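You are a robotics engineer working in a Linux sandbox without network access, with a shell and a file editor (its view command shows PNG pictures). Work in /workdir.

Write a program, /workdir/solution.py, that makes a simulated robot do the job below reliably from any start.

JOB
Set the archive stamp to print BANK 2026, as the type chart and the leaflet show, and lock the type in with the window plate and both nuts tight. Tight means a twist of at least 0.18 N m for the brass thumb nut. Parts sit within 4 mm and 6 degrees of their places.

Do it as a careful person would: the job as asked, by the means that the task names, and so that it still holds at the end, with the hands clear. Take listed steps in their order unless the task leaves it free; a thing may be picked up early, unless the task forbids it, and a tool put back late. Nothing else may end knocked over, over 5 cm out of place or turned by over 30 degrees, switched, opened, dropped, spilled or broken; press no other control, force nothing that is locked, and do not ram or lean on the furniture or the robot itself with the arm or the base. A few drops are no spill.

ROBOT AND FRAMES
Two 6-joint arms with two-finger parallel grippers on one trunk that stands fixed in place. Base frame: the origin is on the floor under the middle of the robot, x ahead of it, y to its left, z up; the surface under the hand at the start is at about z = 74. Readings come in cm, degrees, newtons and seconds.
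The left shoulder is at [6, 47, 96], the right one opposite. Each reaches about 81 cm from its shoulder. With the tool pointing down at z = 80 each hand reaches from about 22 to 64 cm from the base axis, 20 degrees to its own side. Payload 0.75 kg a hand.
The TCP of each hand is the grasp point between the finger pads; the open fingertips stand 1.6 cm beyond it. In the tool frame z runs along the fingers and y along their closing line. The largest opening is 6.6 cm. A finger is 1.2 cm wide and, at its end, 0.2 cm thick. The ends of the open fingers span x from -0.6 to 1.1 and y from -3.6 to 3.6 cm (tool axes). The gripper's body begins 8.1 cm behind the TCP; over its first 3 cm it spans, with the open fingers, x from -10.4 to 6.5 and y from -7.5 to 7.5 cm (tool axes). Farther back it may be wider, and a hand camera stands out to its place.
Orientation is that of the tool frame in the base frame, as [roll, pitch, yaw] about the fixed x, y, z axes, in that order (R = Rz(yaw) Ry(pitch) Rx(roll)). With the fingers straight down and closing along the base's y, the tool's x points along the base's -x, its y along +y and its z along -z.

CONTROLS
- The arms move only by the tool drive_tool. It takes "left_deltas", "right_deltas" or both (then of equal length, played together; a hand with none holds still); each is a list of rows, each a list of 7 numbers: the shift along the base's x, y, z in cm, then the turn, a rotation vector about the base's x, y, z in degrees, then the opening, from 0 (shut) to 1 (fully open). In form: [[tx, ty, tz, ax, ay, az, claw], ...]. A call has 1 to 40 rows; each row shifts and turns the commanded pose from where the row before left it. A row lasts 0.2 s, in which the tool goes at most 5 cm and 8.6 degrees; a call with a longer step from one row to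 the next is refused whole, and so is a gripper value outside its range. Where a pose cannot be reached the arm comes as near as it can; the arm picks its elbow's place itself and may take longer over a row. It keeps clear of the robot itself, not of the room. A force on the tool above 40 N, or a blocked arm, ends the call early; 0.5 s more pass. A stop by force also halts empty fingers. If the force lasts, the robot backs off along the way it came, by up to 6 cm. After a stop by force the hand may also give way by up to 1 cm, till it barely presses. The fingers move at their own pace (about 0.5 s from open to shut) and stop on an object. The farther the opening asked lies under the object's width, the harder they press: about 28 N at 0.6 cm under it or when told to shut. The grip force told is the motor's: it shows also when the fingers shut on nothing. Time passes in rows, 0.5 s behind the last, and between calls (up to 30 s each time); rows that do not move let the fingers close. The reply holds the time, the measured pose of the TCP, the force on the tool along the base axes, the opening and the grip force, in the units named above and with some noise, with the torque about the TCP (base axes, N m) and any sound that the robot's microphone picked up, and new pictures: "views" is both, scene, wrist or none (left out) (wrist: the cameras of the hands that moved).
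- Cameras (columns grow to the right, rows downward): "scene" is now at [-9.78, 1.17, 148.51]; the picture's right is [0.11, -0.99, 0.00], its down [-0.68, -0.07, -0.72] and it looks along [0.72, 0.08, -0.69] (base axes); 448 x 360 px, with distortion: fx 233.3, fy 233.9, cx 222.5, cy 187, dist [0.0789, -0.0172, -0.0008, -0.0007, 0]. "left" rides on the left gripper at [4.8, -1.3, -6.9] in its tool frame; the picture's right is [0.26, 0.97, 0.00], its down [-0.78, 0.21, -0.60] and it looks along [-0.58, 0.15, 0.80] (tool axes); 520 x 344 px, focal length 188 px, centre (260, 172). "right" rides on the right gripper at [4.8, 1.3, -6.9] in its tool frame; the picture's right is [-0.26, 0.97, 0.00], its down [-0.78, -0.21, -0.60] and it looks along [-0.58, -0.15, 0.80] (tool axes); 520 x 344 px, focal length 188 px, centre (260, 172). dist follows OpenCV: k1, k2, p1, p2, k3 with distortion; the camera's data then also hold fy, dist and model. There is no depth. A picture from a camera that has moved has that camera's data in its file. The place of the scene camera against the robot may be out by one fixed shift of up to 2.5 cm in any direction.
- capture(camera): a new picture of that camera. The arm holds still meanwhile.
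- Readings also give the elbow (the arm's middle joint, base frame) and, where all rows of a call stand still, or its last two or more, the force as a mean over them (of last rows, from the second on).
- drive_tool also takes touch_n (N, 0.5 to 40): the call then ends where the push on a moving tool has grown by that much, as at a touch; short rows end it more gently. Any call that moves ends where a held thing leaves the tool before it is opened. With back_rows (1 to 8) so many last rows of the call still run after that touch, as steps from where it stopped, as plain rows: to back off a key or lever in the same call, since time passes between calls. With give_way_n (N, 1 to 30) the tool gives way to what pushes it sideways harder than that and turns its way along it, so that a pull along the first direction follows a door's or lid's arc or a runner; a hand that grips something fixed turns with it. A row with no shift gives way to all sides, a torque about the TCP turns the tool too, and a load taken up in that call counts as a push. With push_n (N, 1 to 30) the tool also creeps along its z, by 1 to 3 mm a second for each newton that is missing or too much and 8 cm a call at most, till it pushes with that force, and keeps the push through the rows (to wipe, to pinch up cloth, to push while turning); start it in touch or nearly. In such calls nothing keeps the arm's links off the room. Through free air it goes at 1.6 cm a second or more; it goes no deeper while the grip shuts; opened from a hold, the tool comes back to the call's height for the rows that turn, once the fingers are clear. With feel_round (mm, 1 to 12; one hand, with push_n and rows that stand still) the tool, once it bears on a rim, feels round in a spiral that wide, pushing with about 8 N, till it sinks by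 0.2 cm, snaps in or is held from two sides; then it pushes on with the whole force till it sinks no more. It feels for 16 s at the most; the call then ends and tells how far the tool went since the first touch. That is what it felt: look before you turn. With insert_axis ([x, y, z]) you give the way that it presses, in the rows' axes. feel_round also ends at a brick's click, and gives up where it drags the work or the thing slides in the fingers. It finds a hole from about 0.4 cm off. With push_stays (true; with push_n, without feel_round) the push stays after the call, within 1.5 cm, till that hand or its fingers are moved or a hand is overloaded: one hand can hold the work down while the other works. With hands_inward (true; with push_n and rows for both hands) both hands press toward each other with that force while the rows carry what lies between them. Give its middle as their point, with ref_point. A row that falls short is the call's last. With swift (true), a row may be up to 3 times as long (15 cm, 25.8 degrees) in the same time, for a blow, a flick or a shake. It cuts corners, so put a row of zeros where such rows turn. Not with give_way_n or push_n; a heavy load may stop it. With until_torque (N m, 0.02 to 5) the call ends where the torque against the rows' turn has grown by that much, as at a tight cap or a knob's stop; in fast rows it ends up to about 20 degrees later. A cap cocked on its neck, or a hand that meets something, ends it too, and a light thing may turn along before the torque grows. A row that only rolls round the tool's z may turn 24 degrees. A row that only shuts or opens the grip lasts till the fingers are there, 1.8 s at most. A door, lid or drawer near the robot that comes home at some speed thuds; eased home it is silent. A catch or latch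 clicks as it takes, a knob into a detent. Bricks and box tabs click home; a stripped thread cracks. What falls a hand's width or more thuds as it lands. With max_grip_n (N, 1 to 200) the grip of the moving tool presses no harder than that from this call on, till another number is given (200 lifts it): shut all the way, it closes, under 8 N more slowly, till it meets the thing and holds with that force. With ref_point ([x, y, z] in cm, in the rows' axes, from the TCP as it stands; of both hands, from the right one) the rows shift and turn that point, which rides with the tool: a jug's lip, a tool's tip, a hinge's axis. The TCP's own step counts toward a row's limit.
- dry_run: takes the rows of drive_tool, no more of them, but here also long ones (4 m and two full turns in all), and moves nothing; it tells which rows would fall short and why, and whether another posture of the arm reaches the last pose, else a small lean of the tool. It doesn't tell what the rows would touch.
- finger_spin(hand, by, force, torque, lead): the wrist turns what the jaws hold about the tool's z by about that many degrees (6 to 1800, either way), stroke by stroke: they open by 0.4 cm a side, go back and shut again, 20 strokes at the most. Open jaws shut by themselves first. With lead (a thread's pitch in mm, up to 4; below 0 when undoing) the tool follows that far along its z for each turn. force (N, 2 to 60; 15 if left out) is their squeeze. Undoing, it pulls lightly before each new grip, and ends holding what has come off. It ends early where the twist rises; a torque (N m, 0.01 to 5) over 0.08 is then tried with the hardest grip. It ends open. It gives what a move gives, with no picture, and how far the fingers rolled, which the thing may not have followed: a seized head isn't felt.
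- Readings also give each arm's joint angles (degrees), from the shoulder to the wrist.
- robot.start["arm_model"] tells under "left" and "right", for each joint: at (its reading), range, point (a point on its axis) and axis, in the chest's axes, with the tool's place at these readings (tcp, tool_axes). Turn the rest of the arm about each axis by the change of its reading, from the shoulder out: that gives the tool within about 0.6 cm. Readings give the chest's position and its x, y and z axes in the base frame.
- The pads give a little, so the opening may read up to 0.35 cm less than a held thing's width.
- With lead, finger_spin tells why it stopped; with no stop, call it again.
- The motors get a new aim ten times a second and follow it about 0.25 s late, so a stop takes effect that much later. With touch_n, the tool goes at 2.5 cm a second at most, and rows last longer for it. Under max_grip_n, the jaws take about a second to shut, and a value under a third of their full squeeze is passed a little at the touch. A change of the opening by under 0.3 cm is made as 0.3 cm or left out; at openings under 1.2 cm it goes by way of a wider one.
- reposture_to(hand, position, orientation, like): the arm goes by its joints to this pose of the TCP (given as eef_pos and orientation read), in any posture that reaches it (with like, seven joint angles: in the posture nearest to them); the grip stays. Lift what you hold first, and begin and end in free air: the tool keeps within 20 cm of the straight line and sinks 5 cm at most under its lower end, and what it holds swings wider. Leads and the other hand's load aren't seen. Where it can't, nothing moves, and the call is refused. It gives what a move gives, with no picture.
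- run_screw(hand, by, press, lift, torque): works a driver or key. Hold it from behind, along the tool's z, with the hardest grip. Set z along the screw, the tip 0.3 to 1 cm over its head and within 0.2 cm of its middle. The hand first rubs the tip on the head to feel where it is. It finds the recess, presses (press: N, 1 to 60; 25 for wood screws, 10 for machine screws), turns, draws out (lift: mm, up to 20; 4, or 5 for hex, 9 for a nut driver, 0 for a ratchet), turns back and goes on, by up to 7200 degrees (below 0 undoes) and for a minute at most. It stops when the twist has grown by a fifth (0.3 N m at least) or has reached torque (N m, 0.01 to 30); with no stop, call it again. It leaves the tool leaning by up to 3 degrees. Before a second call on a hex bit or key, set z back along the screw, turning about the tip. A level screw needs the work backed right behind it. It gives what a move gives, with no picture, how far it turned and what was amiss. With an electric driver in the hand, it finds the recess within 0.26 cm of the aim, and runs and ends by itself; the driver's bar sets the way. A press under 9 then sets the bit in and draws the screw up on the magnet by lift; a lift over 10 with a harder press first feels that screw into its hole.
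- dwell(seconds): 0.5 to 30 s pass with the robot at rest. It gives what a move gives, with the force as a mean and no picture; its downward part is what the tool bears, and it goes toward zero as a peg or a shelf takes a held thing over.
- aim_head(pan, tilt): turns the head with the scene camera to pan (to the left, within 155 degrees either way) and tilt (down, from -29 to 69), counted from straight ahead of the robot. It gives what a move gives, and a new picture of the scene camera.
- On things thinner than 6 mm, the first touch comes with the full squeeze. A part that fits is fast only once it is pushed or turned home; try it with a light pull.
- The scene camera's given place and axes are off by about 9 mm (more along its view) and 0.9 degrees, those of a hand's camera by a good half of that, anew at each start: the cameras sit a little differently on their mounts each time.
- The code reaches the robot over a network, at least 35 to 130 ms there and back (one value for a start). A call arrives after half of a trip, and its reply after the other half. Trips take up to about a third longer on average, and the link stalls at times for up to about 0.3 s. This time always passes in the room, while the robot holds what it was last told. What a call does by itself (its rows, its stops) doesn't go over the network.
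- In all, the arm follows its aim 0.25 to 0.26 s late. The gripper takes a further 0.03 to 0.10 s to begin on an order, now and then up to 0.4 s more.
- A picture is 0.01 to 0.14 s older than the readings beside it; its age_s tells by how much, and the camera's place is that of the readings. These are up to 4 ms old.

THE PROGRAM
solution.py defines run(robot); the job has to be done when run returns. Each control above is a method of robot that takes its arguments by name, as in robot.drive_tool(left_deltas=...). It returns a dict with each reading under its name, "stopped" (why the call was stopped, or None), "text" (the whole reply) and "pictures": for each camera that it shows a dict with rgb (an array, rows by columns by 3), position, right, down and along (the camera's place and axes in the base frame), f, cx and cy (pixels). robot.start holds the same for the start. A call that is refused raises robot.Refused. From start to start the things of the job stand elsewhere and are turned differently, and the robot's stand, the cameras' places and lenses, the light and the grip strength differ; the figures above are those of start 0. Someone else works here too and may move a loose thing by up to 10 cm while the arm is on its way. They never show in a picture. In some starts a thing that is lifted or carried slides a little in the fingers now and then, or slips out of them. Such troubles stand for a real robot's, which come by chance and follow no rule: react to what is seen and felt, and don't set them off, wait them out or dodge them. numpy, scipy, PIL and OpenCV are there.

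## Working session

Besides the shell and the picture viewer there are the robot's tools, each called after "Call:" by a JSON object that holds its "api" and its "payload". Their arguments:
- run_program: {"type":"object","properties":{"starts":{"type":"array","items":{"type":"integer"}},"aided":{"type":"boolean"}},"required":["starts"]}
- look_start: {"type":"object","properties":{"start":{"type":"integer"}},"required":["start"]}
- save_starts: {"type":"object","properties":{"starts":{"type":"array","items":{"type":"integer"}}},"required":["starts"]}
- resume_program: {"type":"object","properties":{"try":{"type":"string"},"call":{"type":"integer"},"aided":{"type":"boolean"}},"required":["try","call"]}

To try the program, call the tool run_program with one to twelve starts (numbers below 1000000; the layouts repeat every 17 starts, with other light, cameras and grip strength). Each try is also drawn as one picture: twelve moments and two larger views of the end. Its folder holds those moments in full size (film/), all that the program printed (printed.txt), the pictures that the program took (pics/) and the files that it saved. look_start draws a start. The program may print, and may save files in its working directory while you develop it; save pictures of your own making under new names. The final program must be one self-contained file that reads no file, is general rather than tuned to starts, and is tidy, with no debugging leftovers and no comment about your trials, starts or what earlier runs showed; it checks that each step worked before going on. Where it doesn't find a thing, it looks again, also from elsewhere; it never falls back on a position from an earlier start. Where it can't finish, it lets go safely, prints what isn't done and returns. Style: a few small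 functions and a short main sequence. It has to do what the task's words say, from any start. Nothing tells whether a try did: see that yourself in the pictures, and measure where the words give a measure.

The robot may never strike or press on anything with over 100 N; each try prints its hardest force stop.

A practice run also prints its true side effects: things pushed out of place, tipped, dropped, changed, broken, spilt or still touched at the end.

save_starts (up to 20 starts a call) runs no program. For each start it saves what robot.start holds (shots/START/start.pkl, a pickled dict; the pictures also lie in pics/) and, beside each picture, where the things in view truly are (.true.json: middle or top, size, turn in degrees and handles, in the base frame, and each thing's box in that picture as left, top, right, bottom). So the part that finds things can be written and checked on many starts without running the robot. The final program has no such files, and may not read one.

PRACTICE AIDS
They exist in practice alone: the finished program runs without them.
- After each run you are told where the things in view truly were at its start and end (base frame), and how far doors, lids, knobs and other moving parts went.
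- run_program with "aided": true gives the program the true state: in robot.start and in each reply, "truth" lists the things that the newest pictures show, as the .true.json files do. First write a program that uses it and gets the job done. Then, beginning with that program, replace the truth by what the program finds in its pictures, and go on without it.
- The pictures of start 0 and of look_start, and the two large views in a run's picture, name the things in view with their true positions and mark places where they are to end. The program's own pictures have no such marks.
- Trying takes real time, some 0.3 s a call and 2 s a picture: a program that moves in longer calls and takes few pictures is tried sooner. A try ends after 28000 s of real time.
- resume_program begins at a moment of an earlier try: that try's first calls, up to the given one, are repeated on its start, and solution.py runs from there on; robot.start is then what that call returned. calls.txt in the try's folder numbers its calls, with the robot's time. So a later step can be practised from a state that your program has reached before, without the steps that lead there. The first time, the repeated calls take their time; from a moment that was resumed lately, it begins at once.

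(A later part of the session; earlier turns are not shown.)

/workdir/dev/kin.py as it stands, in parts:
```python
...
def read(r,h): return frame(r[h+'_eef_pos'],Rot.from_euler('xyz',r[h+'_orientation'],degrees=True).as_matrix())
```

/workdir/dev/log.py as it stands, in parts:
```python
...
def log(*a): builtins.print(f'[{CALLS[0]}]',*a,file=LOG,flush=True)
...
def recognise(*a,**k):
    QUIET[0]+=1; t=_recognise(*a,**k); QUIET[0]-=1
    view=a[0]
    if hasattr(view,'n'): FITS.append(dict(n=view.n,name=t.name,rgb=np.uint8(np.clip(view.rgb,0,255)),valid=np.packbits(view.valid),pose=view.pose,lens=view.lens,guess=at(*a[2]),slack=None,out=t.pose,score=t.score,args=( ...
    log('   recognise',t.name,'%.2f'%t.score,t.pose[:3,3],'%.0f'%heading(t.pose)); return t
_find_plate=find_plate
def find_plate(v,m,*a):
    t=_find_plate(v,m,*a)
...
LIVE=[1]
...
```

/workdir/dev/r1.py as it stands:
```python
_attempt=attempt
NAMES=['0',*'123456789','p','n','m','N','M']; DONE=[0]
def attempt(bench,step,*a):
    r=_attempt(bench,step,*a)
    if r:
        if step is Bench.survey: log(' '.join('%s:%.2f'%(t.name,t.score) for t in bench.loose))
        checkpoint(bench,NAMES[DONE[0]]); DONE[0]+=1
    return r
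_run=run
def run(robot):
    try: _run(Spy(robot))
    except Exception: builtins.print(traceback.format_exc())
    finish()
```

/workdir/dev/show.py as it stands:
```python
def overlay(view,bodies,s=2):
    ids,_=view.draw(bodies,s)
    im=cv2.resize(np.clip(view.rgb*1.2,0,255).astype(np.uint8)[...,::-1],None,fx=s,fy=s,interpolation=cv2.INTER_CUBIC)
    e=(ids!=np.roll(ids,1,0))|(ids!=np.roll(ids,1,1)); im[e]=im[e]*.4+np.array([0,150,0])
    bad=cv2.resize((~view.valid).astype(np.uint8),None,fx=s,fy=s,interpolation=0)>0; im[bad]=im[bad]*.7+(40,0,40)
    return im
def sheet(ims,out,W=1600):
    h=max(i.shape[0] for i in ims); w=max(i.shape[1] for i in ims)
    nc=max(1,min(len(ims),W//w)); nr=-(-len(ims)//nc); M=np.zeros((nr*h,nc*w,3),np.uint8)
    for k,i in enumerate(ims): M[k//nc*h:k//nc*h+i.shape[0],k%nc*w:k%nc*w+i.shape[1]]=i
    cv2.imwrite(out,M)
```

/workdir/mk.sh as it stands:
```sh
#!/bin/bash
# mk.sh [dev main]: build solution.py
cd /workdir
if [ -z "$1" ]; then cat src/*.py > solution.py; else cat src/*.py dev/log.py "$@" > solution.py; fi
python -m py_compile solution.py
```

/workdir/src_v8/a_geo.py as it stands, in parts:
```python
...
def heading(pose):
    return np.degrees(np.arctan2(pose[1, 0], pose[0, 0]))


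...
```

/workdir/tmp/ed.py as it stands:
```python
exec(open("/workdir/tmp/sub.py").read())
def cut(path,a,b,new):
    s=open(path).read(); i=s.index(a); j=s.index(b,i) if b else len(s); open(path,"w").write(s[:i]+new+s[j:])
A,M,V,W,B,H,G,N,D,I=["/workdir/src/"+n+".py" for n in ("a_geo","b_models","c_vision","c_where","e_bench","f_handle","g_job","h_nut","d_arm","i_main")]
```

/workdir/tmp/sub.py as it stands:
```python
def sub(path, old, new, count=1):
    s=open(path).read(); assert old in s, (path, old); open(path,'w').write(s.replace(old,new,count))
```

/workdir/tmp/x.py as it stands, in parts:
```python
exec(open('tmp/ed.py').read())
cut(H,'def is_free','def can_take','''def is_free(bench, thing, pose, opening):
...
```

```bash
cd /workdir; f=runs/069_start116/dev.txt; sed 's/ sag .*//' $f | grep -v "error\|grip \|fit block" | awk -F'[][]' '($2>=455 && $2<=480)' | cut -c1-140; echo ...; sed 's/ sag .*//' $f | grep  "recognise\|Trouble\|collar\|thread\|wring\|FORCE\|NUT" | awk -F'[][]' '($2>=409)' | cut -c1-140
```

```text
[455]   l to [33.11 6.90 81.73] off [-0.01 -0.22 0.10 -0.22 -0.09 -0.37] w 4.28
[456]    recognise nut on its rim 0.79 [33.57 1.76 74.00] -88
[456]    fit nut on its rim 0.89 [0.01 0.02 0.01 -0.01 0.39 -0.24]
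[457]   l to [33.47 5.12 78.67] off [0.05 0.03 0.13 -0.21 -0.01 0.26] w 4.28
[458]    fit nut on its rim 0.88 [0.05 0.01 -0.10 0.65 0.60 -0.17]
[459]   l to [33.57 2.82 75.99] off [-0.04 0.06 -0.07 -0.00 -0.14 0.03] w 4.28
[461]   l to [33.57 2.78 79.44] off [-0.13 0.20 0.11 -0.10 -0.15 0.03] w 2.4
[463]   l to [33.00 1.51 77.71] off [0.02 -0.09 0.02 0.36 0.51 -0.42] w 2.4
[464]   l to [33.00 1.51 75.21] off [0.12 -0.14 0.58 -0.34 -0.14 0.19] w 2.4
[467]   l to [33.04 4.12 78.72] off [-0.14 -0.01 0.04 0.10 0.14 -0.04] w 4.24
[469]   l to [33.11 0.96 83.30] off [-0.17 0.10 -0.37 -0.01 -0.32 0.06] w 4.24
[470]    recognise nut 0.85 [31.10 0.13 74.00] 7
[470]    fit nut 0.93 [0.06 -0.06 -0.20 0.46 0.87 2.34]
[471]   l to [31.17 0.18 79.30] off [0.04 0.05 0.16 0.05 -0.14 0.07] w 4.24
[472]    fit nut 0.88 [0.10 -0.12 -0.01 0.40 0.74 1.92]
[473]   l to [31.29 0.08 75.80] off [0.06 -0.17 0.50 -0.22 -0.24 0.07] w 4.2
[474]   l to [31.29 0.08 75.80] off [0.14 -0.26 0.46 -0.62 -0.44 0.06] w 4.16
[475]   l to [31.29 0.08 75.80] off [0.12 -0.25 0.47 -0.52 -0.34 0.06] w 4.24
[476]   l to [31.29 0.08 75.80] off [0.13 -0.26 0.46 -0.52 -0.34 0.06] w 4.2
[477] Trouble: the left hand is held back.
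[479]   l to [31.54 -0.45 80.61] off [0.07 -0.16 -0.16 0.10 -0.10 0.00] w 5.6
...
[414]    recognise nut 0.93 [38.46 31.23 74.00] -0
[419]   collar 0.027
[427]    recognise nut 0.57 [36.15 1.54 74.00] 14
[441]    recognise nut on its rim 0.63 [31.47 -0.01 74.00] 88
[456]    recognise nut on its rim 0.79 [33.57 1.76 74.00] -88
[470]    recognise nut 0.85 [31.10 0.13 74.00] 7
[477] Trouble: the left hand is held back.
[492]    FORCE right [-21.50 -11.10 -2.60] drive_tool
[522]    recognise spacer 0.21 [15.70 62.28 74.00] -88
[522]    recognise spacer 0.00 [12.68 62.57 74.00] -90
[522]    recognise spacer 0.00 [12.68 62.57 74.00] -90
[522]    recognise spacer 0.00 [12.68 62.57 74.00] -90
[522]    recognise spacer 0.00 [12.68 62.57 74.00] -90
[522]    recognise spacer 0.29 [16.57 49.02 74.00] -91
[522]    recognise spacer 0.10 [19.33 47.33 74.00] -29
[522]    recognise spacer 0.00 [16.18 49.57 74.00] -90
[522]    recognise spacer 0.00 [16.18 49.57 74.00] -90
[522]    recognise spacer 0.00 [16.18 49.57 74.00] -90
[522]    recognise spacer 0.09 [20.49 45.99 74.00] -15
[522]    recognise spacer 0.11 [20.15 45.13 74.00] 76
[522]    recognise spacer 0.00 [17.18 46.82 74.00] -90
[522]    recognise spacer 0.00 [17.18 46.82 74.00] -90
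[522]    recognise spacer 0.00 [17.18 46.82 74.00] -90
[522]    recognise spacer 0.05 [14.06 36.75 74.00] -90
[522]    recognise spacer 0.00 [11.93 39.57 74.00] -90
[522]    recognise spacer 0.00 [11.93 39.57 74.00] -90
[522]    recognise spacer 0.00 [11.93 39.57 74.00] -90
[522]    recognise spacer 0.00 [11.93 39.57 74.00] -90
[522]    recognise 5 0.77 [42.74 35.22 74.00] 4
[522]    recognise spacer 0.12 [20.20 20.81 74.00] 60
[522]    recognise spacer 0.00 [17.18 23.32 74.00] -90
[522]    recognise spacer 0.00 [17.18 23.32 74.00] -90
[522]    recognise spacer 0.00 [20.32 21.75 74.00] 15
[522]    recognise spacer 0.00 [20.32 23.32 74.00] 45
[522]    recognise spacer 0.19 [47.97 19.40 74.00] -1
[522]    recognise spacer 0.42 [48.93 17.96 74.00] -90
[522]    recognise spacer 0.22 [47.66 18.75 74.00] -90
[522]    recognise spacer 0.17 [47.11 18.43 74.00] -89
[522]    recognise spacer 0.30 [48.91 17.49 74.00] 0
[522]    recognise spacer 0.19 [49.46 16.54 74.00] -89
[522]    recognise spacer 0.38 [50.19 14.59 74.00] -86
[522]    recognise spacer 0.31 [49.58 17.56 74.00] -90
[522]    recognise spacer 0.30 [47.33 15.12 74.00] -8
[522]    recognise spacer 0.36 [48.95 17.66 74.00] -91
[522]    recognise spacer 0.37 [69.09 14.16 74.00] -92
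[522]    recognise spacer 0.37 [67.99 15.12 74.00] -14
[522]    recognise spacer 0.33 [66.90 15.53 74.00] -5
[522]    recognise spacer 0.04 [69.93 14.48 74.00] -1
[522]    recognise spacer 0.37 [68.28 16.64 74.00] -90
[522]    recognise spacer 0.28 [47.34 10.68 74.00] 66
[522]    recognise spacer 0.11 [49.03 10.21 74.00] -74
[522]    recognise spacer 0.39 [48.94 7.92 74.00] -91
[522]    recognise spacer 0.04 [50.22 7.88 74.00] -85
[522]    recognise spacer 0.28 [47.87 10.16 74.00] 0
[522]    recognise spacer 0.06 [21.25 6.79 74.00] -90
[522]    recognise spacer 0.07 [20.92 6.49 74.00] -91
[522]    recognise spacer 0.00 [18.68 9.07 74.00] -90
[522]    recognise spacer 0.00 [18.68 9.07 74.00] -90
[522]    recognise spacer 0.00 [18.68 9.07 74.00] -90
[522]    recognise spacer 0.35 [49.26 1.92 74.00] -91
[522]    recognise spacer 0.35 [47.76 2.06 74.00] -1
[522]    recognise spacer 0.36 [51.38 2.28 74.00] 89
[522]    recognise spacer 0.09 [50.44 3.96 74.00] -91
[522]    recognise spacer 0.11 [48.60 4.59 74.00] -89
[522]    recognise nut 0.94 [33.22 -0.75 74.00] 0
[522]    recognise nut 0.92 [35.75 -2.73 74.00] 1
[522]    recognise X 0.78 [49.10 -17.69 74.00] -8
[522]    recognise spacer 0.05 [13.64 -19.28 74.00] -90
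[522]    recognise spacer 0.00 [13.93 -19.57 74.00] -15
[522]    recognise spacer 0.00 [10.93 -16.43 74.00] -90
[522]    recognise spacer 0.00 [10.93 -16.43 74.00] -90
[522]    recognise spacer 0.00 [10.93 -16.43 74.00] -90
[522]    recognise spacer 0.41 [65.27 -21.70 74.00] -8
[522]    recognise spacer 0.41 [65.24 -21.99 74.00] -23
[522]    recognise spacer 0.37 [65.46 -22.03 74.00] -13
[522]    recognise spacer 0.36 [66.05 -22.13 74.00] -12
[522]    recognise spacer 0.25 [66.98 -21.61 74.00] 75
[522]    recognise spacer 0.06 [12.13 -38.55 74.00] -60
[522]    recognise spacer 0.00 [10.68 -35.93 74.00] -90
[522]    recognise spacer 0.00 [10.68 -35.93 74.00] -90
[522]    recognise spacer 0.00 [10.68 -35.93 74.00] -90
[522]    recognise spacer 0.00 [10.68 -35.93 74.00] -90
[526]    recognise nut 0.91 [33.74 -1.78 74.00] -1
[533]   collar 0.040
[535] Trouble: stopped in row 6 (left hand): the held thing left the tool; the commanded pose is now the measured one.
[570]    FORCE left [-20.80 12.40 -2.40] drive_tool
[572]    FORCE left [21.60 -13.10 -3.00] drive_tool
[579]    recognise spacer 0.08 [20.05 58.14 74.00] -13
[579]    recognise spacer 0.00 [20.07 54.93 74.00] -30
[579]    recognise spacer 0.00 [16.93 58.07 74.00] -90
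[579]    recognise spacer 0.00 [16.93 58.07 74.00] -90
[579]    recognise spacer 0.00 [16.93 58.07 74.00] -90
[579]    recognise spacer 0.11 [16.36 52.06 74.00] -90
[579]    recognise spacer 0.00 [13.68 53.82 74.00] -90
[579]    recognise spacer 0.00 [13.68 53.82 74.00] -90
[579]    recognise spacer 0.00 [13.68 53.82 74.00] -90
[579]    recognise spacer 0.00 [13.68 53.82 74.00] -90
[579]    recognise nut 0.36 [58.59 44.17 74.00] 6
[579]    recognise nut 0.08 [60.90 44.02 74.00] 20
[579]    recognise nut 0.35 [58.01 43.15 74.00] 23
[579]    recognise nut 0.02 [58.09 41.22 74.00] 2
[579]    recognise nut 0.00 [57.93 44.82 74.00] 0
[579]    recognise spacer 0.09 [20.68 39.08 74.00] 30
[579]    recognise spacer 0.11 [20.67 40.14 74.00] -86
[579]    recognise spacer 0.00 [17.93 41.07 74.00] -90
[579]    recognise spacer 0.00 [17.93 41.07 74.00] -90
[579]    recognise spacer 0.00 [17.93 41.07 74.00] -90
[579]    recognise nut 0.26 [60.78 34.15 74.00] -3
[579]    recognise nut 0.25 [60.85 34.41 74.00] 1
[579]    recognise nut 0.16 [57.44 33.89 74.00] 11
[579]    recognise nut 0.00 [57.68 37.32 74.00] 0
[579]    recognise nut 0.28 [57.21 36.97 74.00] 3
[579]    recognise 5 0.82 [42.75 35.55 74.00] 5
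[579]    recognise spacer 0.18 [15.82 28.30 74.00] -88
[579]    recognise spacer 0.00 [12.93 30.82 74.00] -90
[579]    recognise spacer 0.00 [12.93 30.82 74.00] -90
[579]    recognise spacer 0.00 [12.93 30.82 74.00] -90
[579]    recognise spacer 0.00 [12.93 30.82 74.00] -90
[579]    recognise spacer 0.22 [49.49 22.10 74.00] -76
[579]    recognise spacer 0.20 [47.16 20.23 74.00] -1
[579]    recognise spacer 0.18 [49.11 22.11 74.00] -75
[579]    recognise spacer 0.00 [50.32 22.32 74.00] -45
[579]    recognise spacer 0.01 [47.23 19.37 74.00] -0
[579]    recognise spacer 0.17 [49.71 15.75 74.00] -90
[579]    recognise spacer 0.28 [47.34 16.43 74.00] -78
[579]    recognise spacer 0.31 [48.14 16.45 74.00] -60
[579]    recognise spacer 0.09 [50.28 17.52 74.00] 82
[579]    recognise spacer 0.15 [49.16 18.41 74.00] 71
[579]    recognise spacer 0.20 [72.77 16.10 74.00] -92
[579]    recognise spacer 0.13 [70.58 16.59 74.00] 86
[579]    recognise spacer 0.00 [70.18 17.57 74.00] -90
[579]    recognise spacer 0.00 [70.18 17.57 74.00] -90
[579]    recognise spacer 0.00 [70.20 14.50 74.00] -30
[579]    recognise spacer 0.10 [20.84 16.94 74.00] -90
[579]    recognise spacer 0.00 [17.68 17.07 74.00] -90
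[579]    recognise spacer 0.00 [17.68 17.07 74.00] -90
[579]    recognise spacer 0.00 [20.82 16.64 74.00] -45
[579]    recognise spacer 0.00 [17.68 17.07 74.00] -90
[579]    recognise spacer 0.22 [72.56 13.74 74.00] -91
[579]    recognise spacer 0.00 [71.93 16.57 74.00] -90
[579]    recognise spacer 0.00 [71.93 16.57 74.00] -90
[579]    recognise spacer 0.00 [72.46 14.60 74.00] -61
[579]    recognise spacer 0.02 [71.78 16.43 74.00] -28
[579]    recognise spacer 0.24 [49.73 14.02 74.00] -90
[579]    recognise spacer 0.33 [48.59 11.89 74.00] -91
[579]    recognise spacer 0.18 [50.45 12.68 74.00] -90
[579]    recognise spacer 0.25 [47.91 14.47 74.00] -73
[579]    recognise spacer 0.36 [47.47 12.21 74.00] -88
[579]    recognise spacer 0.06 [21.02 10.94 74.00] 75
[579]    recognise spacer 0.04 [21.60 12.00 74.00] 20
[579]    recognise spacer 0.00 [18.43 12.07 74.00] -90
[579]    recognise spacer 0.00 [18.43 12.07 74.00] -90
[579]    recognise spacer 0.00 [18.43 12.07 74.00] -90
[579]    recognise spacer 0.31 [68.37 7.38 74.00] -90
[579]    recognise spacer 0.21 [69.84 6.92 74.00] 39
[579]    recognise spacer 0.35 [66.88 6.40 74.00] 81
[579]    recognise spacer 0.30 [67.62 4.61 74.00] 78
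[579]    recognise spacer 0.10 [67.06 7.10 74.00] 77
[579]    recognise spacer 0.08 [21.93 1.10 74.00] -0
[579]    recognise spacer 0.06 [21.54 -1.08 74.00] -74
[579]    recognise spacer 0.00 [18.93 1.82 74.00] -90
[579]    recognise spacer 0.00 [18.93 1.82 74.00] -90
[579]    recognise spacer 0.00 [18.93 1.82 74.00] -90
[579]    recognise nut 0.91 [32.96 -0.56 74.00] 4
[579]    recognise nut 0.22 [35.86 -5.04 74.00] 17
[579]    recognise nut 0.17 [36.71 -3.96 74.00] -2
[579]    recognise nut 0.42 [35.20 -4.63 74.00] 42
[579]    recognise nut 0.54 [34.40 -4.01 74.00] -18
[579]    recognise nut 0.63 [35.30 -4.43 74.00] 3
[579]    recognise X 0.79 [49.00 -17.56 74.00] -8
[579]    recognise spacer 0.02 [14.46 -22.89 74.00] -30
[579]    recognise spacer 0.00 [15.32 -23.07 74.00] -30
[579]    recognise spacer 0.00 [12.18 -19.93 74.00] -90
[579]    recognise spacer 0.00 [12.18 -19.93 74.00] -90
[579]    recognise spacer 0.00 [12.18 -19.93 74.00] -90
[579]    recognise spacer 0.03 [14.90 -41.25 74.00] -75
[579]    recognise spacer 0.00 [12.18 -39.18 74.00] -90
[579]    recognise spacer 0.00 [12.18 -39.18 74.00] -90
[579]    recognise spacer 0.00 [12.18 -39.18 74.00] -90
[579]    recognise spacer 0.00 [12.18 -39.18 74.00] -90
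[583]    recognise nut 0.94 [31.38 0.14 74.00] -1
[588]   collar -0.045
[600]   thread [-0.15 0.07 -0.32] rise 0.32 [-0.10 0.00 1.63] [-0.09 -0.01 1.64]
[608]   NUT 4.018042 0.687091635746782
[667]   wring [0.44] 33.4
[672]   wring [0.40] 33.2
[676]   NUT 3.9488957 0.23613617516379293
[682]    recognise nut 0.16 [35.14 -4.77 74.00] 38
[682] Trouble: nut is no longer where it was.
[690]    FORCE right [-16.70 -17.80 -1.60] drive_tool
[692]    FORCE right [19.00 18.40 -1.10] drive_tool
[719]    FORCE left [21.70 -11.70 -2.10] drive_tool
[726]    recognise spacer 0.03 [17.21 57.53 74.00] -28
[726]    recognise spacer 0.00 [16.18 58.32 74.00] -90
[726]    recognise spacer 0.00 [16.18 58.32 74.00] -90
[726]    recognise spacer 0.00 [16.18 58.32 74.00] -90
[726]    recognise spacer 0.00 [16.18 58.32 74.00] -90
[726]    recognise spacer 0.12 [21.40 47.34 74.00] -90
[726]    recognise spacer 0.00 [18.43 50.32 74.00] -90
[726]    recognise spacer 0.00 [18.43 50.32 74.00] -90
[726]    recognise spacer 0.00 [18.43 50.32 74.00] -90
[726]    recognise spacer 0.00 [21.57 47.89 74.00] -30
[726]    recognise spacer 0.07 [21.17 46.04 74.00] -60
[726]    recognise spacer 0.04 [22.14 44.67 74.00] 75
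[726]    recognise spacer 0.00 [19.18 47.57 74.00] -90
[726]    recognise spacer 0.00 [19.18 47.57 74.00] -90
[726]    recognise spacer 0.00 [19.18 47.57 74.00] -90
[726]    recognise spacer 0.10 [20.44 37.35 74.00] 75
[726]    recognise spacer 0.10 [21.34 38.01 74.00] -91
[726]    recognise spacer 0.00 [18.18 38.57 74.00] -90
[726]    recognise spacer 0.00 [18.18 38.57 74.00] -90
[726]    recognise spacer 0.00 [18.18 38.57 74.00] -90
[726]    recognise 5 0.77 [42.74 35.47 74.00] 4
[726]    recognise spacer 0.04 [15.98 32.53 74.00] -90
[726]    recognise spacer 0.00 [15.68 34.82 74.00] -90
[726]    recognise spacer 0.00 [15.68 34.82 74.00] -90
[726]    recognise spacer 0.00 [15.68 34.82 74.00] -90
[726]    recognise spacer 0.00 [15.68 34.82 74.00] -90
[726]    recognise spacer 0.28 [68.91 32.00 74.00] 79
[726]    recognise spacer 0.28 [70.05 33.06 74.00] -94
[726]    recognise spacer 0.26 [68.86 31.91 74.00] 64
[726]    recognise spacer 0.30 [69.35 33.19 74.00] -92
[726]    recognise spacer 0.23 [70.98 34.32 74.00] 77
[726]    recognise spacer 0.09 [20.70 26.56 74.00] -91
[726]    recognise spacer 0.00 [17.93 27.82 74.00] -90
[726]    recognise spacer 0.00 [17.93 27.82 74.00] -90
[726]    recognise spacer 0.00 [17.93 27.82 74.00] -90
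[726]    recognise spacer 0.00 [17.93 27.82 74.00] -90
[726]    recognise spacer 0.22 [47.98 21.73 74.00] -91
[726]    recognise spacer 0.46 [48.51 20.84 74.00] 90
[726]    recognise spacer 0.27 [47.49 20.73 74.00] 17
[726]    recognise spacer 0.31 [47.23 20.70 74.00] -73
[726]    recognise spacer 0.37 [48.60 22.57 74.00] 13
[726]    recognise spacer 0.39 [69.45 14.82 74.00] -12
[726]    recognise spacer 0.38 [68.96 14.94 74.00] -13
[726]    recognise spacer 0.35 [67.65 13.97 74.00] -86
[726]    recognise spacer 0.31 [68.36 15.31 74.00] -3
[726]    recognise spacer 0.37 [69.95 15.10 74.00] -10
[726]    recognise spacer 0.32 [49.33 13.92 74.00] -89
[726]    recognise spacer 0.30 [48.50 12.86 74.00] -90
[726]    recognise spacer 0.35 [47.34 15.50 74.00] -87
[726]    recognise spacer 0.11 [47.81 12.34 74.00] 5
[726]    recognise spacer 0.28 [47.70 15.35 74.00] -89
[726]    recognise spacer 0.15 [70.78 10.76 74.00] 41
[726]    recognise spacer 0.16 [71.87 10.81 74.00] -33
[726]    recognise spacer 0.15 [71.56 9.65 74.00] -13
[726]    recognise spacer 0.17 [71.95 11.08 74.00] 15
[726]    recognise spacer 0.07 [68.61 8.70 74.00] 26
[726]    recognise spacer 0.32 [49.31 10.41 74.00] -90
[726]    recognise spacer 0.29 [48.47 9.20 74.00] -91
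[726]    recognise spacer 0.04 [49.25 7.57 74.00] -89
[726]    recognise spacer 0.02 [49.00 10.56 74.00] -76
[726]    recognise spacer 0.00 [47.18 10.57 74.00] -90
[726]    recognise spacer 0.23 [48.43 1.86 74.00] -91
[726]    recognise spacer 0.35 [48.62 3.16 74.00] -89
[726]    recognise spacer 0.37 [49.20 0.65 74.00] -90
[726]    recognise spacer 0.14 [49.28 3.84 74.00] -90
[726]    recognise spacer 0.34 [46.99 2.55 74.00] -3
[726]    recognise nut 0.17 [34.80 -4.97 74.00] 15
[726]    recognise nut 0.24 [36.35 -3.99 74.00] 22
[726]    recognise nut 0.50 [34.56 -3.35 74.00] 19
[726]    recognise nut 0.33 [34.10 -3.85 74.00] 31
[726]    recognise nut 0.07 [35.06 -2.59 74.00] -10
[726]    recognise spacer 0.13 [21.88 -5.77 74.00] 75
[726]    recognise spacer 0.00 [19.43 -3.18 74.00] -90
[726]    recognise spacer 0.00 [22.57 -4.04 74.00] 15
[726]    recognise spacer 0.00 [19.43 -3.18 74.00] -90
[726]    recognise spacer 0.00 [19.43 -3.18 74.00] -90
[726]    recognise spacer 0.07 [21.84 -7.42 74.00] 75
[726]    recognise spacer 0.05 [21.83 -10.52 74.00] -19
[726]    recognise spacer 0.00 [18.68 -7.43 74.00] -90
[726]    recognise spacer 0.00 [18.68 -7.43 74.00] -90
[726]    recognise spacer 0.00 [18.68 -7.43 74.00] -90
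[726]    recognise X 0.84 [48.09 -17.26 74.00] -7
[726]    recognise spacer 0.13 [16.76 -22.15 74.00] -90
[726]    recognise spacer 0.00 [17.82 -22.07 74.00] -15
[726]    recognise spacer 0.00 [14.68 -18.93 74.00] -90
[726]    recognise spacer 0.00 [14.68 -18.93 74.00] -90
[726]    recognise spacer 0.00 [14.68 -18.93 74.00] -90
[726]    recognise spacer 0.08 [20.85 -27.50 74.00] 31
[726]    recognise spacer 0.10 [21.82 -25.80 74.00] 77
[726]    recognise spacer 0.00 [18.68 -24.43 74.00] -90
[726]    recognise spacer 0.00 [18.68 -24.43 74.00] -90
[726]    recognise spacer 0.00 [18.68 -24.43 74.00] -90
[726]    recognise spacer 0.09 [21.67 -28.37 74.00] -90
[726]    recognise spacer 0.15 [21.90 -31.10 74.00] -95
[726]    recognise spacer 0.00 [18.93 -27.93 74.00] -90
[726]    recognise spacer 0.00 [18.93 -27.93 74.00] -90
[726]    recognise spacer 0.00 [18.93 -27.93 74.00] -90
[726]    recognise spacer 0.10 [20.82 -31.89 74.00] 30
[726]    recognise spacer 0.00 [17.68 -30.68 74.00] -90
[726]    recognise spacer 0.06 [20.77 -32.53 74.00] 29
[726]    recognise spacer 0.00 [17.68 -30.68 74.00] -90
[726]    recognise spacer 0.00 [17.68 -30.68 74.00] -90
[726]    recognise spacer 0.13 [16.58 -38.99 74.00] -89
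[726]    recognise spacer 0.00 [14.68 -37.68 74.00] -90
[726]    recognise spacer 0.00 [14.68 -37.68 74.00] -90
[726]    recognise spacer 0.00 [14.68 -37.68 74.00] -90
[726]    recognise spacer 0.00 [14.68 -37.68 74.00] -90
[726]    recognise spacer 0.14 [21.68 -44.32 74.00] -75
[726]    recognise spacer 0.00 [18.68 -43.43 74.00] -90
[726]    recognise spacer 0.00 [18.68 -43.43 74.00] -90
[726]    recognise spacer 0.00 [18.68 -43.43 74.00] -90
[726]    recognise spacer 0.00 [18.68 -43.43 74.00] -90
[730]    recognise nut on its rim 0.10 [19.29 58.21 74.00] 164
[730]    recognise nut on its rim 0.00 [16.18 58.32 74.00] 0
[730]    recognise nut on its rim 0.10 [21.64 49.91 74.00] -167
[730]    recognise nut on its rim 0.00 [18.43 50.32 74.00] 0
[730]    recognise nut on its rim 0.07 [21.74 46.00 74.00] -13
[730]    recognise nut on its rim 0.01 [22.21 44.69 74.00] 136
[730]    recognise nut on its rim 0.09 [20.71 37.26 74.00] 1
[730]    recognise nut on its rim 0.04 [21.18 38.45 74.00] 176
[730]    recognise nut on its rim 0.06 [17.31 32.40 74.00] -23
[730]    recognise nut on its rim 0.00 [15.68 34.82 74.00] 0
[730]    recognise nut on its rim 0.27 [70.82 34.14 74.00] 72
[730]    recognise nut on its rim 0.15 [69.04 34.92 74.00] 81
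[730]    recognise nut on its rim 0.09 [20.98 25.72 74.00] -166
[730]    recognise nut on its rim 0.00 [17.93 27.82 74.00] 0
[730]    recognise nut on its rim 0.16 [47.29 22.42 74.00] 122
[730]    recognise nut on its rim 0.20 [48.44 20.57 74.00] 1
[730]    recognise nut on its rim 0.57 [72.20 14.55 74.00] -95
[730]    recognise nut on its rim 0.62 [72.34 14.76 74.00] -94
[730]    recognise nut on its rim 0.18 [47.72 14.64 74.00] -150
[730]    recognise nut on its rim 0.13 [48.32 14.65 74.00] -3
[730]    recognise nut on its rim 0.44 [68.98 9.56 74.00] 106
[730]    recognise nut on its rim 0.45 [70.82 9.28 74.00] 88
[730]    recognise nut on its rim 0.19 [47.26 9.17 74.00] -178
[730]    recognise nut on its rim 0.14 [48.32 9.68 74.00] -2
[730]    recognise nut on its rim 0.14 [48.20 3.51 74.00] -2
[730]    recognise nut on its rim 0.39 [50.24 2.56 74.00] -75
[730]    recognise nut on its rim 0.83 [34.75 -4.42 74.00] 92
[730]    recognise nut on its rim 0.11 [21.90 -5.18 74.00] 180
[730]    recognise nut on its rim 0.00 [19.43 -3.18 74.00] 0
[730]    recognise nut on its rim 0.15 [21.84 -7.70 74.00] 0
[730]    recognise nut on its rim 0.00 [21.82 -8.86 74.00] 105
[730]    recognise nut on its rim 0.04 [17.27 -20.60 74.00] 2
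[730]    recognise nut on its rim 0.00 [15.39 -21.93 74.00] 135
[730]    recognise nut on its rim 0.13 [21.57 -27.61 74.00] 179
[730]    recognise nut on its rim 0.14 [21.70 -27.51 74.00] 164
[730]    recognise nut on its rim 0.14 [21.93 -30.43 74.00] 166
[730]    recognise nut on its rim 0.16 [21.77 -28.12 74.00] -165
[730]    recognise nut on its rim 0.07 [20.83 -33.66 74.00] -90
[730]    recognise nut on its rim 0.00 [17.68 -30.68 74.00] 0
[730]    recognise nut on its rim 0.06 [16.78 -38.70 74.00] -177
[730]    recognise nut on its rim 0.00 [14.68 -37.68 74.00] 0
[730]    recognise nut on its rim 0.15 [21.70 -46.06 74.00] 164
[730]    recognise nut on its rim 0.00 [18.68 -43.43 74.00] 0
[732]    recognise nut on its rim 0.81 [33.01 -3.13 74.00] 96
[741] Trouble: stopped in row 4 (right hand): the held thing left the tool; the commanded pose is now the measured one.
[784]    recognise spacer 0.21 [15.81 63.08 74.00] -91
[784]    recognise spacer 0.00 [12.68 63.07 74.00] -90
[784]    recognise spacer 0.00 [12.68 63.07 74.00] -90
[784]    recognise spacer 0.00 [12.68 63.07 74.00] -90
[784]    recognise spacer 0.00 [12.68 63.07 74.00] -90
[784]    recognise spacer 0.08 [16.88 46.87 74.00] 76
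[784]    recognise spacer 0.15 [19.79 46.29 74.00] -30
[784]    recognise spacer 0.00 [16.93 47.32 74.00] -90
[784]    recognise spacer 0.00 [16.93 47.32 74.00] -90
[784]    recognise spacer 0.00 [16.93 47.32 74.00] -90
[784]    recognise spacer 0.07 [13.93 36.90 74.00] -89
[784]    recognise spacer 0.00 [11.68 39.82 74.00] -90
[784]    recognise spacer 0.00 [11.68 39.82 74.00] -90
[784]    recognise spacer 0.00 [11.68 39.82 74.00] -90
[784]    recognise spacer 0.00 [11.68 39.82 74.00] -90
[784]    recognise 5 0.78 [42.86 35.37 74.00] 4
[784]    recognise spacer 0.31 [69.78 34.39 74.00] -91
[784]    recognise spacer 0.31 [69.03 34.85 74.00] -84
[784]    recognise spacer 0.33 [71.19 33.75 74.00] -84
[784]    recognise spacer 0.24 [71.77 34.90 74.00] 68
[784]    recognise spacer 0.25 [70.10 35.90 74.00] -92
[784]    recognise spacer 0.09 [19.82 20.82 74.00] -30
[784]    recognise spacer 0.00 [17.18 22.82 74.00] -90
[784]    recognise spacer 0.00 [17.18 22.82 74.00] -90
[784]    recognise spacer 0.06 [20.36 22.30 74.00] -17
[784]    recognise spacer 0.00 [20.32 22.82 74.00] 45
[784]    recognise spacer 0.17 [48.99 21.98 74.00] -90
[784]    recognise spacer 0.41 [49.08 20.36 74.00] -89
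[784]    recognise spacer 0.31 [47.83 21.60 74.00] 0
[784]    recognise spacer 0.16 [47.68 20.63 74.00] 75
[784]    recognise spacer 0.38 [48.51 21.60 74.00] 23
[784]    recognise spacer 0.07 [47.94 16.36 74.00] 0
[784]    recognise spacer 0.21 [48.77 15.72 74.00] -90
[784]    recognise spacer 0.26 [48.46 14.35 74.00] -89
[784]    recognise spacer 0.33 [47.51 14.68 74.00] -87
[784]    recognise spacer 0.23 [48.09 16.06 74.00] -14
[784]    recognise spacer 0.39 [66.00 12.68 74.00] -89
[784]    recognise spacer 0.08 [68.72 11.07 74.00] -28
[784]    recognise spacer 0.10 [67.92 11.04 74.00] -52
[784]    recognise spacer 0.17 [68.53 10.92 74.00] -30
[784]    recognise spacer 0.13 [68.21 13.52 74.00] -15
[784]    recognise spacer 0.13 [21.08 7.61 74.00] -15
[784]    recognise spacer 0.07 [20.78 8.40 74.00] -89
[784]    recognise spacer 0.00 [18.18 10.57 74.00] -90
[784]    recognise spacer 0.00 [18.18 10.57 74.00] -90
[784]    recognise spacer 0.00 [18.18 10.57 74.00] -90
[784]    recognise spacer 0.37 [47.84 0.85 74.00] -89
[784]    recognise spacer 0.35 [48.04 1.51 74.00] -88
[784]    recognise spacer 0.38 [49.15 2.71 74.00] -90
[784]    recognise spacer 0.11 [48.79 0.19 74.00] 73
[784]    recognise spacer 0.09 [48.96 3.01 74.00] -75
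[784]    recognise nut 0.96 [34.30 -1.63 74.00] 2
[784]    recognise spacer 0.28 [66.54 -10.14 74.00] 81
[784]    recognise spacer 0.24 [65.22 -9.36 74.00] -83
[784]    recognise spacer 0.26 [64.55 -12.04 74.00] -94
[784]    recognise spacer 0.20 [66.56 -9.16 74.00] 76
[784]    recognise spacer 0.00 [64.18 -9.18 74.00] -90
[784]    recognise spacer 0.27 [66.25 -15.21 74.00] 85
[784]    recognise spacer 0.22 [64.00 -12.71 74.00] -21
[784]    recognise spacer 0.00 [63.68 -12.43 74.00] -90
[784]    recognise spacer 0.00 [63.68 -12.43 74.00] -90
[784]    recognise spacer 0.00 [63.68 -12.43 74.00] -90
[784]    recognise X 0.80 [48.01 -17.88 74.00] -7
[784]    recognise spacer 0.05 [13.27 -20.61 74.00] -60
[784]    recognise spacer 0.00 [13.82 -20.57 74.00] 0
[784]    recognise spacer 0.00 [10.68 -17.43 74.00] -90
[784]    recognise spacer 0.00 [10.68 -17.43 74.00] -90
[784]    recognise spacer 0.00 [10.68 -17.43 74.00] -90
[784]    recognise spacer 0.41 [63.68 -21.73 74.00] -23
[784]    recognise spacer 0.33 [63.48 -21.67 74.00] -13
[784]    recognise spacer 0.17 [63.66 -20.17 74.00] -11
[784]    recognise spacer 0.00 [63.43 -19.18 74.00] -90
[784]    recognise spacer 0.02 [63.40 -21.64 74.00] 58
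[784]    recognise spacer 0.18 [70.66 -22.38 74.00] -3
[784]    recognise spacer 0.04 [69.44 -22.57 74.00] -10
[784]    recognise spacer 0.00 [68.18 -20.43 74.00] -90
[784]    recognise spacer 0.00 [68.18 -20.43 74.00] -90
[784]    recognise spacer 0.03 [69.63 -23.14 74.00] 72
[784]    recognise spacer 0.06 [13.44 -38.11 74.00] 75
[784]    recognise spacer 0.00 [10.68 -35.93 74.00] -90
[784]    recognise spacer 0.00 [10.68 -35.93 74.00] -90
[784]    recognise spacer 0.00 [10.68 -35.93 74.00] -90
[784]    recognise spacer 0.00 [10.68 -35.93 74.00] -90
[789]    recognise nut 0.94 [34.16 -0.94 74.00] 4
[794]   collar -0.025
[802]    FORCE right [-17.90 -21.00 0.90] drive_tool
[807]    FORCE right [-16.40 -19.00 -6.30] drive_tool
[808]    FORCE right [16.80 19.50 -9.20] drive_tool
[808]   thread [0.06 0.00 -0.53] rise -0.06 [0.14 0.01 1.74] [0.20 -0.02 1.73]
[816]   NUT 3.9240134 0.6612907885197785
[870]   wring [0.33] 32.9
[877]   wring [0.39] 33.4
[881]   NUT 3.9516394 0.05772796732028951
[884]   NUT 4.1961713 -0.018636490817655726
[893]   wring [0.33] 33.2
[898]   wring [0.35] 33.2
[902]   NUT 4.00874 0.19731846135026387
[905]   NUT 4.1300945 0.05213221379065658
[908]    FORCE right [16.90 19.10 -4.60] drive_tool
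[916]   wring [0.32] 33.0
[921]   wring [0.34] 32.8
[925]   NUT 4.180423 0.0424294580520268
```

```bash
cd /workdir && cat > tmp/e.py <<'E'
exec(open('tmp/ed.py').read())
sub('dev/log.py',"""    log('   recognise',t.name,""","""    if LIVE[0] and (t.score>.4 or k.get('x') or len(a)>3 or a[1]=='type'): log('   recognise',t.name,""")
sub('dev/log.py',"""'%.0f'%heading(t.pose)); return t
_find_plate""","""'%.0f'%heading(t.pose))
    return t
_find_plate""")
E
python tmp/e.py; rm -rf src_v8; cp -r src src_v8; ./mk.sh dev/r1.py
```

```text
(no output)
```

Call:
{"api": "run_program", "payload": {"starts": [123,124,125,126,127,128]}}

```text
start 123: the program ran to its end; ended at 1186 s after 633 calls; force stops 0; side effects: none; picture: runs/070_start123/film.png
truly, at the start (base frame, cm): letter b type middle [37.3, 27.4, 75.3], turned -61.0 degrees; letter a type middle [35.0, -12.7, 75.3], turned -122.0 degrees; letter n type middle [30.8, 43.6, 75.3], turned -87.0 degrees; letter k type middle [40.1, -12.0, 75.3], turned -94.0 degrees; type spacer middle [30.4, 20.7, 75.0], turned -122.0 degrees; figure two type middle [56.4, -4.0, 75.3], turned -111.0 degrees; figure nought type middle [53.3, 21.3, 75.3], turned -91.0 degrees; figure two type middle [51.6, 36.3, 75.3], turned -60.0 degrees; figure six type middle [54.1, -10.1, 75.3], turned -101.0 degrees; window plate middle [60.1, 33.9, 75.5], turned -91.0 degrees; brass thumb nut middle [61.6, -5.4, 74.5], turned 65.0 degrees; brass thumb nut middle [58.3, -17.9, 74.5], turned 117.0 degrees; stamp block middle [45.0, 10.0, 76.6], turned -90.0 degrees; letter x type middle [49.0, -16.5, 75.3], turned -97.0 degrees; figure five type middle [43.0, 36.5, 75.3], turned -86.0 degrees; plate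 rest middle [60.1, 33.9, 74.6], turned -91.0 degrees
truly, at the end (base frame, cm): letter b type middle [44.9, 3.4, 78.3], turned -90.0 degrees; letter a type middle [44.9, 5.2, 78.3], turned -90.0 degrees; letter n type middle [44.9, 7.1, 78.3], turned -90.0 degrees; letter k type middle [44.9, 9.0, 78.3], turned -90.0 degrees; figure two type middle [45.0, 14.8, 78.3], turned -90.0 degrees; figure nought type middle [45.0, 13.2, 78.3], turned -90.0 degrees; figure six type middle [45.0, 16.4, 78.3], turned -90.0 degrees; window plate middle [44.9, 10.1, 78.0], turned -90.0 degrees; brass thumb nut middle [45.1, 21.3, 78.7], turned -19.0 degrees; brass thumb nut middle [44.9, -1.3, 78.7], turned 115.0 degrees; figure five type middle [43.0, 36.5, 75.3], turned -86.0 degrees; plate rest middle [60.1, 33.9, 74.6], turned -91.0 degrees; letter x type middle [49.0, -16.5, 75.3], turned -97.0 degrees; stamp block middle [45.0, 10.0, 76.6], turned -90.0 degrees
[633] The stamp is set and locked.
[633] cpu 139 s, pictures 123

start 124: the program ran to its end; ended at 1329 s after 679 calls; force stops 0; side effects: none; picture: runs/070_start124/film.png
truly, at the start (base frame, cm): letter b type middle [48.4, 34.9, 75.3], turned -80.0 degrees; letter a type middle [54.5, -11.6, 75.3], turned -106.0 degrees; letter n type middle [32.9, 35.6, 75.3], turned -52.0 degrees; letter k type middle [38.1, -23.1, 75.3], turned -65.0 degrees; type spacer middle [32.1, 20.4, 75.0], turned -67.0 degrees; figure two type middle [36.1, -4.5, 75.3], turned -131.0 degrees; figure nought type middle [53.1, 33.5, 75.3], turned -96.0 degrees; figure two type middle [46.8, 40.3, 75.3], turned -92.0 degrees; figure six type middle [52.0, -1.9, 75.3], turned -93.0 degrees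; window plate middle [60.3, 38.4, 75.5], turned -90.0 degrees; brass thumb nut middle [60.1, -12.5, 74.5], turned 68.0 degrees; brass thumb nut middle [66.2, -18.6, 74.5], turned 91.0 degrees; figure five type middle [43.0, 36.5, 75.3], turned -86.0 degrees; stamp block middle [45.0, 10.0, 76.6], turned -90.0 degrees; letter x type middle [49.0, -16.5, 75.3], turned -97.0 degrees; plate rest middle [60.3, 38.4, 74.6], turned -90.0 degrees
truly, at the end (base frame, cm): letter b type middle [45.0, 3.4, 78.3], turned -90.0 degrees; letter a type middle [45.0, 5.3, 78.3], turned -90.0 degrees; letter n type middle [45.0, 7.2, 78.3], turned -90.0 degrees; letter k type middle [45.0, 9.0, 78.3], turned -90.0 degrees; type spacer middle [45.0, 10.4, 78.0], turned -90.0 degrees; figure two type middle [45.0, 14.9, 78.3], turned -90.0 degrees; figure nought type middle [45.0, 13.3, 78.3], turned -90.0 degrees; figure two type middle [45.0, 11.7, 78.3], turned -90.0 degrees; figure six type middle [45.0, 16.5, 78.3], turned -90.0 degrees; window plate middle [45.0, 10.1, 78.0], turned -90.0 degrees; brass thumb nut middle [45.1, 21.3, 78.7], turned -7.0 degrees; brass thumb nut middle [44.9, -1.3, 78.7], turned 104.0 degrees; figure five type middle [43.0, 36.5, 75.3], turned -86.0 degrees; plate rest middle [60.3, 38.4, 74.6], turned -90.0 degrees; letter x type middle [49.0, -16.5, 75.3], turned -97.0 degrees; stamp block middle [45.0, 10.0, 76.6], turned -90.0 degrees
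[350] Trouble: nut is no longer where it was.
[679] The stamp is set and locked.
[679] cpu 156 s, pictures 146

start 125: the program ran to its end; ended at 1259 s after 640 calls; force stops 0; side effects: none; picture: runs/070_start125/film.png
truly, at the start (base frame, cm): letter b type middle [51.1, 26.6, 75.3], turned -66.0 degrees; letter a type middle [56.3, 0.6, 75.3], turned -92.0 degrees; letter n type middle [35.1, 36.4, 75.3], turned -78.0 degrees; letter k type middle [49.5, -21.6, 75.3], turned -88.0 degrees; type spacer middle [36.3, 25.7, 75.0], turned -113.0 degrees; figure two type middle [41.2, -11.5, 75.3], turned -97.0 degrees; figure nought type middle [36.6, 31.8, 75.3], turned -115.0 degrees; figure two type middle [38.2, 45.7, 75.3], turned -73.0 degrees; figure six type middle [49.8, -12.0, 75.3], turned -108.0 degrees; window plate middle [58.9, 36.3, 75.5], turned -85.0 degrees; brass thumb nut middle [62.5, -4.0, 74.5], turned 71.0 degrees; brass thumb nut middle [56.0, -13.9, 74.5], turned 67.0 degrees; figure five type middle [43.0, 36.5, 75.3], turned -86.0 degrees; stamp block middle [45.0, 10.0, 76.6], turned -90.0 degrees; letter x type middle [49.0, -16.5, 75.3], turned -97.0 degrees; plate rest middle [58.9, 36.3, 74.6], turned -85.0 degrees
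truly, at the end (base frame, cm): letter b type middle [44.9, 3.4, 78.3], turned -90.0 degrees; letter a type middle [45.0, 5.2, 78.3], turned -90.0 degrees; letter n type middle [45.0, 7.1, 78.3], turned -90.0 degrees; letter k type middle [45.0, 9.0, 78.3], turned -90.0 degrees; figure two type middle [45.0, 14.8, 78.3], turned -90.0 degrees; figure nought type middle [45.0, 13.2, 78.3], turned -90.0 degrees; figure two type middle [45.0, 11.6, 78.3], turned -90.0 degrees; figure six type middle [45.0, 16.4, 78.3], turned -90.0 degrees; window plate middle [45.0, 10.0, 78.0], turned -90.0 degrees; brass thumb nut middle [45.1, 21.3, 78.7], turned 113.0 degrees; brass thumb nut middle [45.0, -1.3, 78.7], turned 78.0 degrees; figure five type middle [43.0, 36.5, 75.3], turned -86.0 degrees; plate rest middle [58.9, 36.3, 74.6], turned -85.0 degrees; letter x type middle [49.0, -16.5, 75.3], turned -97.0 degrees; stamp block middle [45.0, 10.0, 76.6], turned -90.0 degrees
[640] The stamp is set and locked.
[640] cpu 148 s, pictures 127

start 126: the program ran to its end; ended at 1259 s after 675 calls; force stops 0; side effects: none; picture: runs/070_start126/film.png
truly, at the start (base frame, cm): letter b type middle [39.1, 40.7, 75.3], turned -72.0 degrees; letter a type middle [42.2, -10.6, 75.3], turned -83.0 degrees; letter n type middle [32.8, 29.9, 75.3], turned -63.0 degrees; letter k type middle [49.2, -26.7, 75.3], turned -117.0 degrees; type spacer middle [38.5, 30.4, 75.0], turned -59.0 degrees; figure two type middle [34.1, -16.9, 75.3], turned -113.0 degrees; figure nought type middle [53.3, 23.2, 75.3], turned -76.0 degrees; figure two type middle [52.2, 34.4, 75.3], turned -66.0 degrees; figure six type middle [50.0, -10.0, 75.3], turned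 -100.0 degrees; window plate middle [60.7, 27.0, 75.5], turned -96.0 degrees; brass thumb nut middle [57.6, -1.7, 74.5], turned 114.0 degrees; brass thumb nut middle [56.7, -23.9, 74.5], turned 71.0 degrees; stamp block middle [45.0, 10.0, 76.6], turned -90.0 degrees; figure five type middle [43.0, 36.5, 75.3], turned -86.0 degrees; letter x type middle [49.0, -16.5, 75.3], turned -97.0 degrees; plate rest middle [60.7, 27.0, 74.6], turned -96.0 degrees
truly, at the end (base frame, cm): letter b type middle [44.9, 3.4, 78.3], turned -90.0 degrees; letter a type middle [44.9, 5.2, 78.3], turned -90.0 degrees; letter n type middle [44.9, 7.1, 78.3], turned -90.0 degrees; letter k type middle [45.0, 8.9, 78.3], turned -91.0 degrees; type spacer middle [45.0, 10.3, 78.0], turned -90.0 degrees; figure two type middle [45.0, 14.8, 78.3], turned -90.0 degrees; figure nought type middle [45.0, 13.2, 78.3], turned -90.0 degrees; figure two type middle [45.0, 11.6, 78.3], turned -90.0 degrees; figure six type middle [45.0, 16.4, 78.3], turned -90.0 degrees; window plate middle [44.9, 10.0, 78.0], turned -90.0 degrees; brass thumb nut middle [45.1, 21.3, 78.7], turned 24.0 degrees; brass thumb nut middle [44.9, -1.3, 78.7], turned 114.0 degrees; figure five type middle [43.0, 36.5, 75.3], turned -86.0 degrees; letter x type middle [49.0, -16.5, 75.3], turned -97.0 degrees; plate rest middle [60.7, 27.0, 74.6], turned -96.0 degrees; stamp block middle [45.0, 10.0, 76.6], turned -90.0 degrees
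[88] Trouble: A is no longer where it was.
[675] The stamp is set and locked.
[675] cpu 135 s, pictures 144

start 127: the program ran to its end; ended at 1232 s after 662 calls; force stops 0; side effects: none; picture: runs/070_start127/film.png
truly, at the start (base frame, cm): letter b type middle [36.9, 32.6, 75.3], turned -113.0 degrees; letter a type middle [31.8, -1.7, 75.3], turned -103.0 degrees; letter n type middle [30.4, 41.2, 75.3], turned -86.0 degrees; letter k type middle [41.0, -9.6, 75.3], turned -104.0 degrees; type spacer middle [34.0, 23.2, 75.0], turned -49.0 degrees; figure two type middle [39.8, -14.5, 75.3], turned -105.0 degrees; figure nought type middle [60.4, 17.9, 75.3], turned -51.0 degrees; figure two type middle [37.8, 38.3, 75.3], turned -70.0 degrees; figure six type middle [54.8, -4.1, 75.3], turned -120.0 degrees; window plate middle [57.2, 34.7, 75.5], turned -82.0 degrees; brass thumb nut middle [55.8, -12.6, 74.5], turned 75.0 degrees; brass thumb nut middle [57.6, -22.0, 74.5], turned 108.0 degrees; stamp block middle [45.0, 10.0, 76.6], turned -90.0 degrees; letter x type middle [49.0, -16.5, 75.3], turned -97.0 degrees; figure five type middle [43.0, 36.5, 75.3], turned -86.0 degrees; plate rest middle [57.2, 34.7, 74.6], turned -82.0 degrees
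truly, at the end (base frame, cm): letter b type middle [45.0, 3.4, 78.3], turned -90.0 degrees; letter a type middle [45.0, 5.2, 78.3], turned -90.0 degrees; letter n type middle [45.0, 7.1, 78.3], turned -90.0 degrees; letter k type middle [45.0, 9.0, 78.3], turned -90.0 degrees; figure two type middle [45.0, 14.8, 78.3], turned -90.0 degrees; figure nought type middle [45.0, 13.3, 78.3], turned -90.0 degrees; figure two type middle [45.0, 11.7, 78.3], turned -90.0 degrees; figure six type middle [45.0, 16.4, 78.3], turned -90.0 degrees; window plate middle [45.0, 10.0, 78.0], turned -90.0 degrees; brass thumb nut middle [45.1, 21.2, 78.7], turned -6.0 degrees; brass thumb nut middle [45.0, -1.4, 78.7], turned 143.0 degrees; figure five type middle [43.0, 36.5, 75.3], turned -86.0 degrees; plate rest middle [57.2, 34.7, 74.6], turned -82.0 degrees; letter x type middle [49.0, -16.5, 75.3], turned -97.0 degrees; stamp block middle [45.0, 9.9, 76.6], turned -90.0 degrees; leaflet middle [76.0, 38.5, 87.3], turned -85.0 degrees
[132] Trouble: K is no longer where it was.
[662] The stamp is set and locked.
[662] cpu 146 s, pictures 145

start 128: the program ran to its end; ended at 1123 s after 581 calls; force stops 0; side effects: none; picture: runs/070_start128/film.png
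truly, at the start (base frame, cm): letter b type middle [49.0, 36.4, 75.3], turned -85.0 degrees; letter a type middle [30.3, 2.8, 75.3], turned -122.0 degrees; letter n type middle [33.9, 45.1, 75.3], turned -48.0 degrees; letter k type middle [42.7, -22.8, 75.3], turned -105.0 degrees; type spacer middle [33.9, 18.3, 75.0], turned -119.0 degrees; figure two type middle [36.7, -4.5, 75.3], turned -75.0 degrees; figure nought type middle [53.9, 29.9, 75.3], turned -72.0 degrees; figure two type middle [48.9, 30.9, 75.3], turned -91.0 degrees; figure six type middle [47.3, -9.2, 75.3], turned -67.0 degrees; window plate middle [60.6, 26.2, 75.5], turned -88.0 degrees; brass thumb nut middle [59.3, -4.4, 74.5], turned 85.0 degrees; brass thumb nut middle [67.4, -10.4, 74.5], turned 56.0 degrees; figure five type middle [43.0, 36.5, 75.3], turned -86.0 degrees; stamp block middle [45.0, 10.0, 76.6], turned -90.0 degrees; letter x type middle [49.0, -16.5, 75.3], turned -97.0 degrees; plate rest middle [60.6, 26.2, 74.6], turned -88.0 degrees
truly, at the end (base frame, cm): letter b type middle [44.9, 3.4, 78.3], turned -90.0 degrees; letter a type middle [44.9, 5.2, 78.3], turned -90.0 degrees; letter n type middle [44.9, 7.1, 78.3], turned -90.0 degrees; letter k type middle [45.0, 8.9, 78.3], turned -90.0 degrees; type spacer middle [45.0, 10.3, 78.0], turned -90.0 degrees; figure two type middle [45.0, 14.8, 78.3], turned -90.0 degrees; figure nought type middle [45.0, 13.2, 78.3], turned -90.0 degrees; figure two type middle [45.0, 11.6, 78.3], turned -90.0 degrees; figure six type middle [45.0, 16.4, 78.3], turned -90.0 degrees; window plate middle [44.9, 10.0, 78.0], turned -90.0 degrees; brass thumb nut middle [45.1, 21.3, 78.7], turned 89.0 degrees; brass thumb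 nut middle [44.9, -1.3, 78.7], turned 56.0 degrees; figure five type middle [43.0, 36.5, 75.3], turned -86.0 degrees; letter x type middle [49.0, -16.5, 75.3], turned -97.0 degrees; plate rest middle [60.6, 26.2, 74.6], turned -88.0 degrees; stamp block middle [45.0, 10.0, 76.6], turned -90.0 degrees
[581] The stamp is set and locked.
[581] cpu 129 s, pictures 121
```

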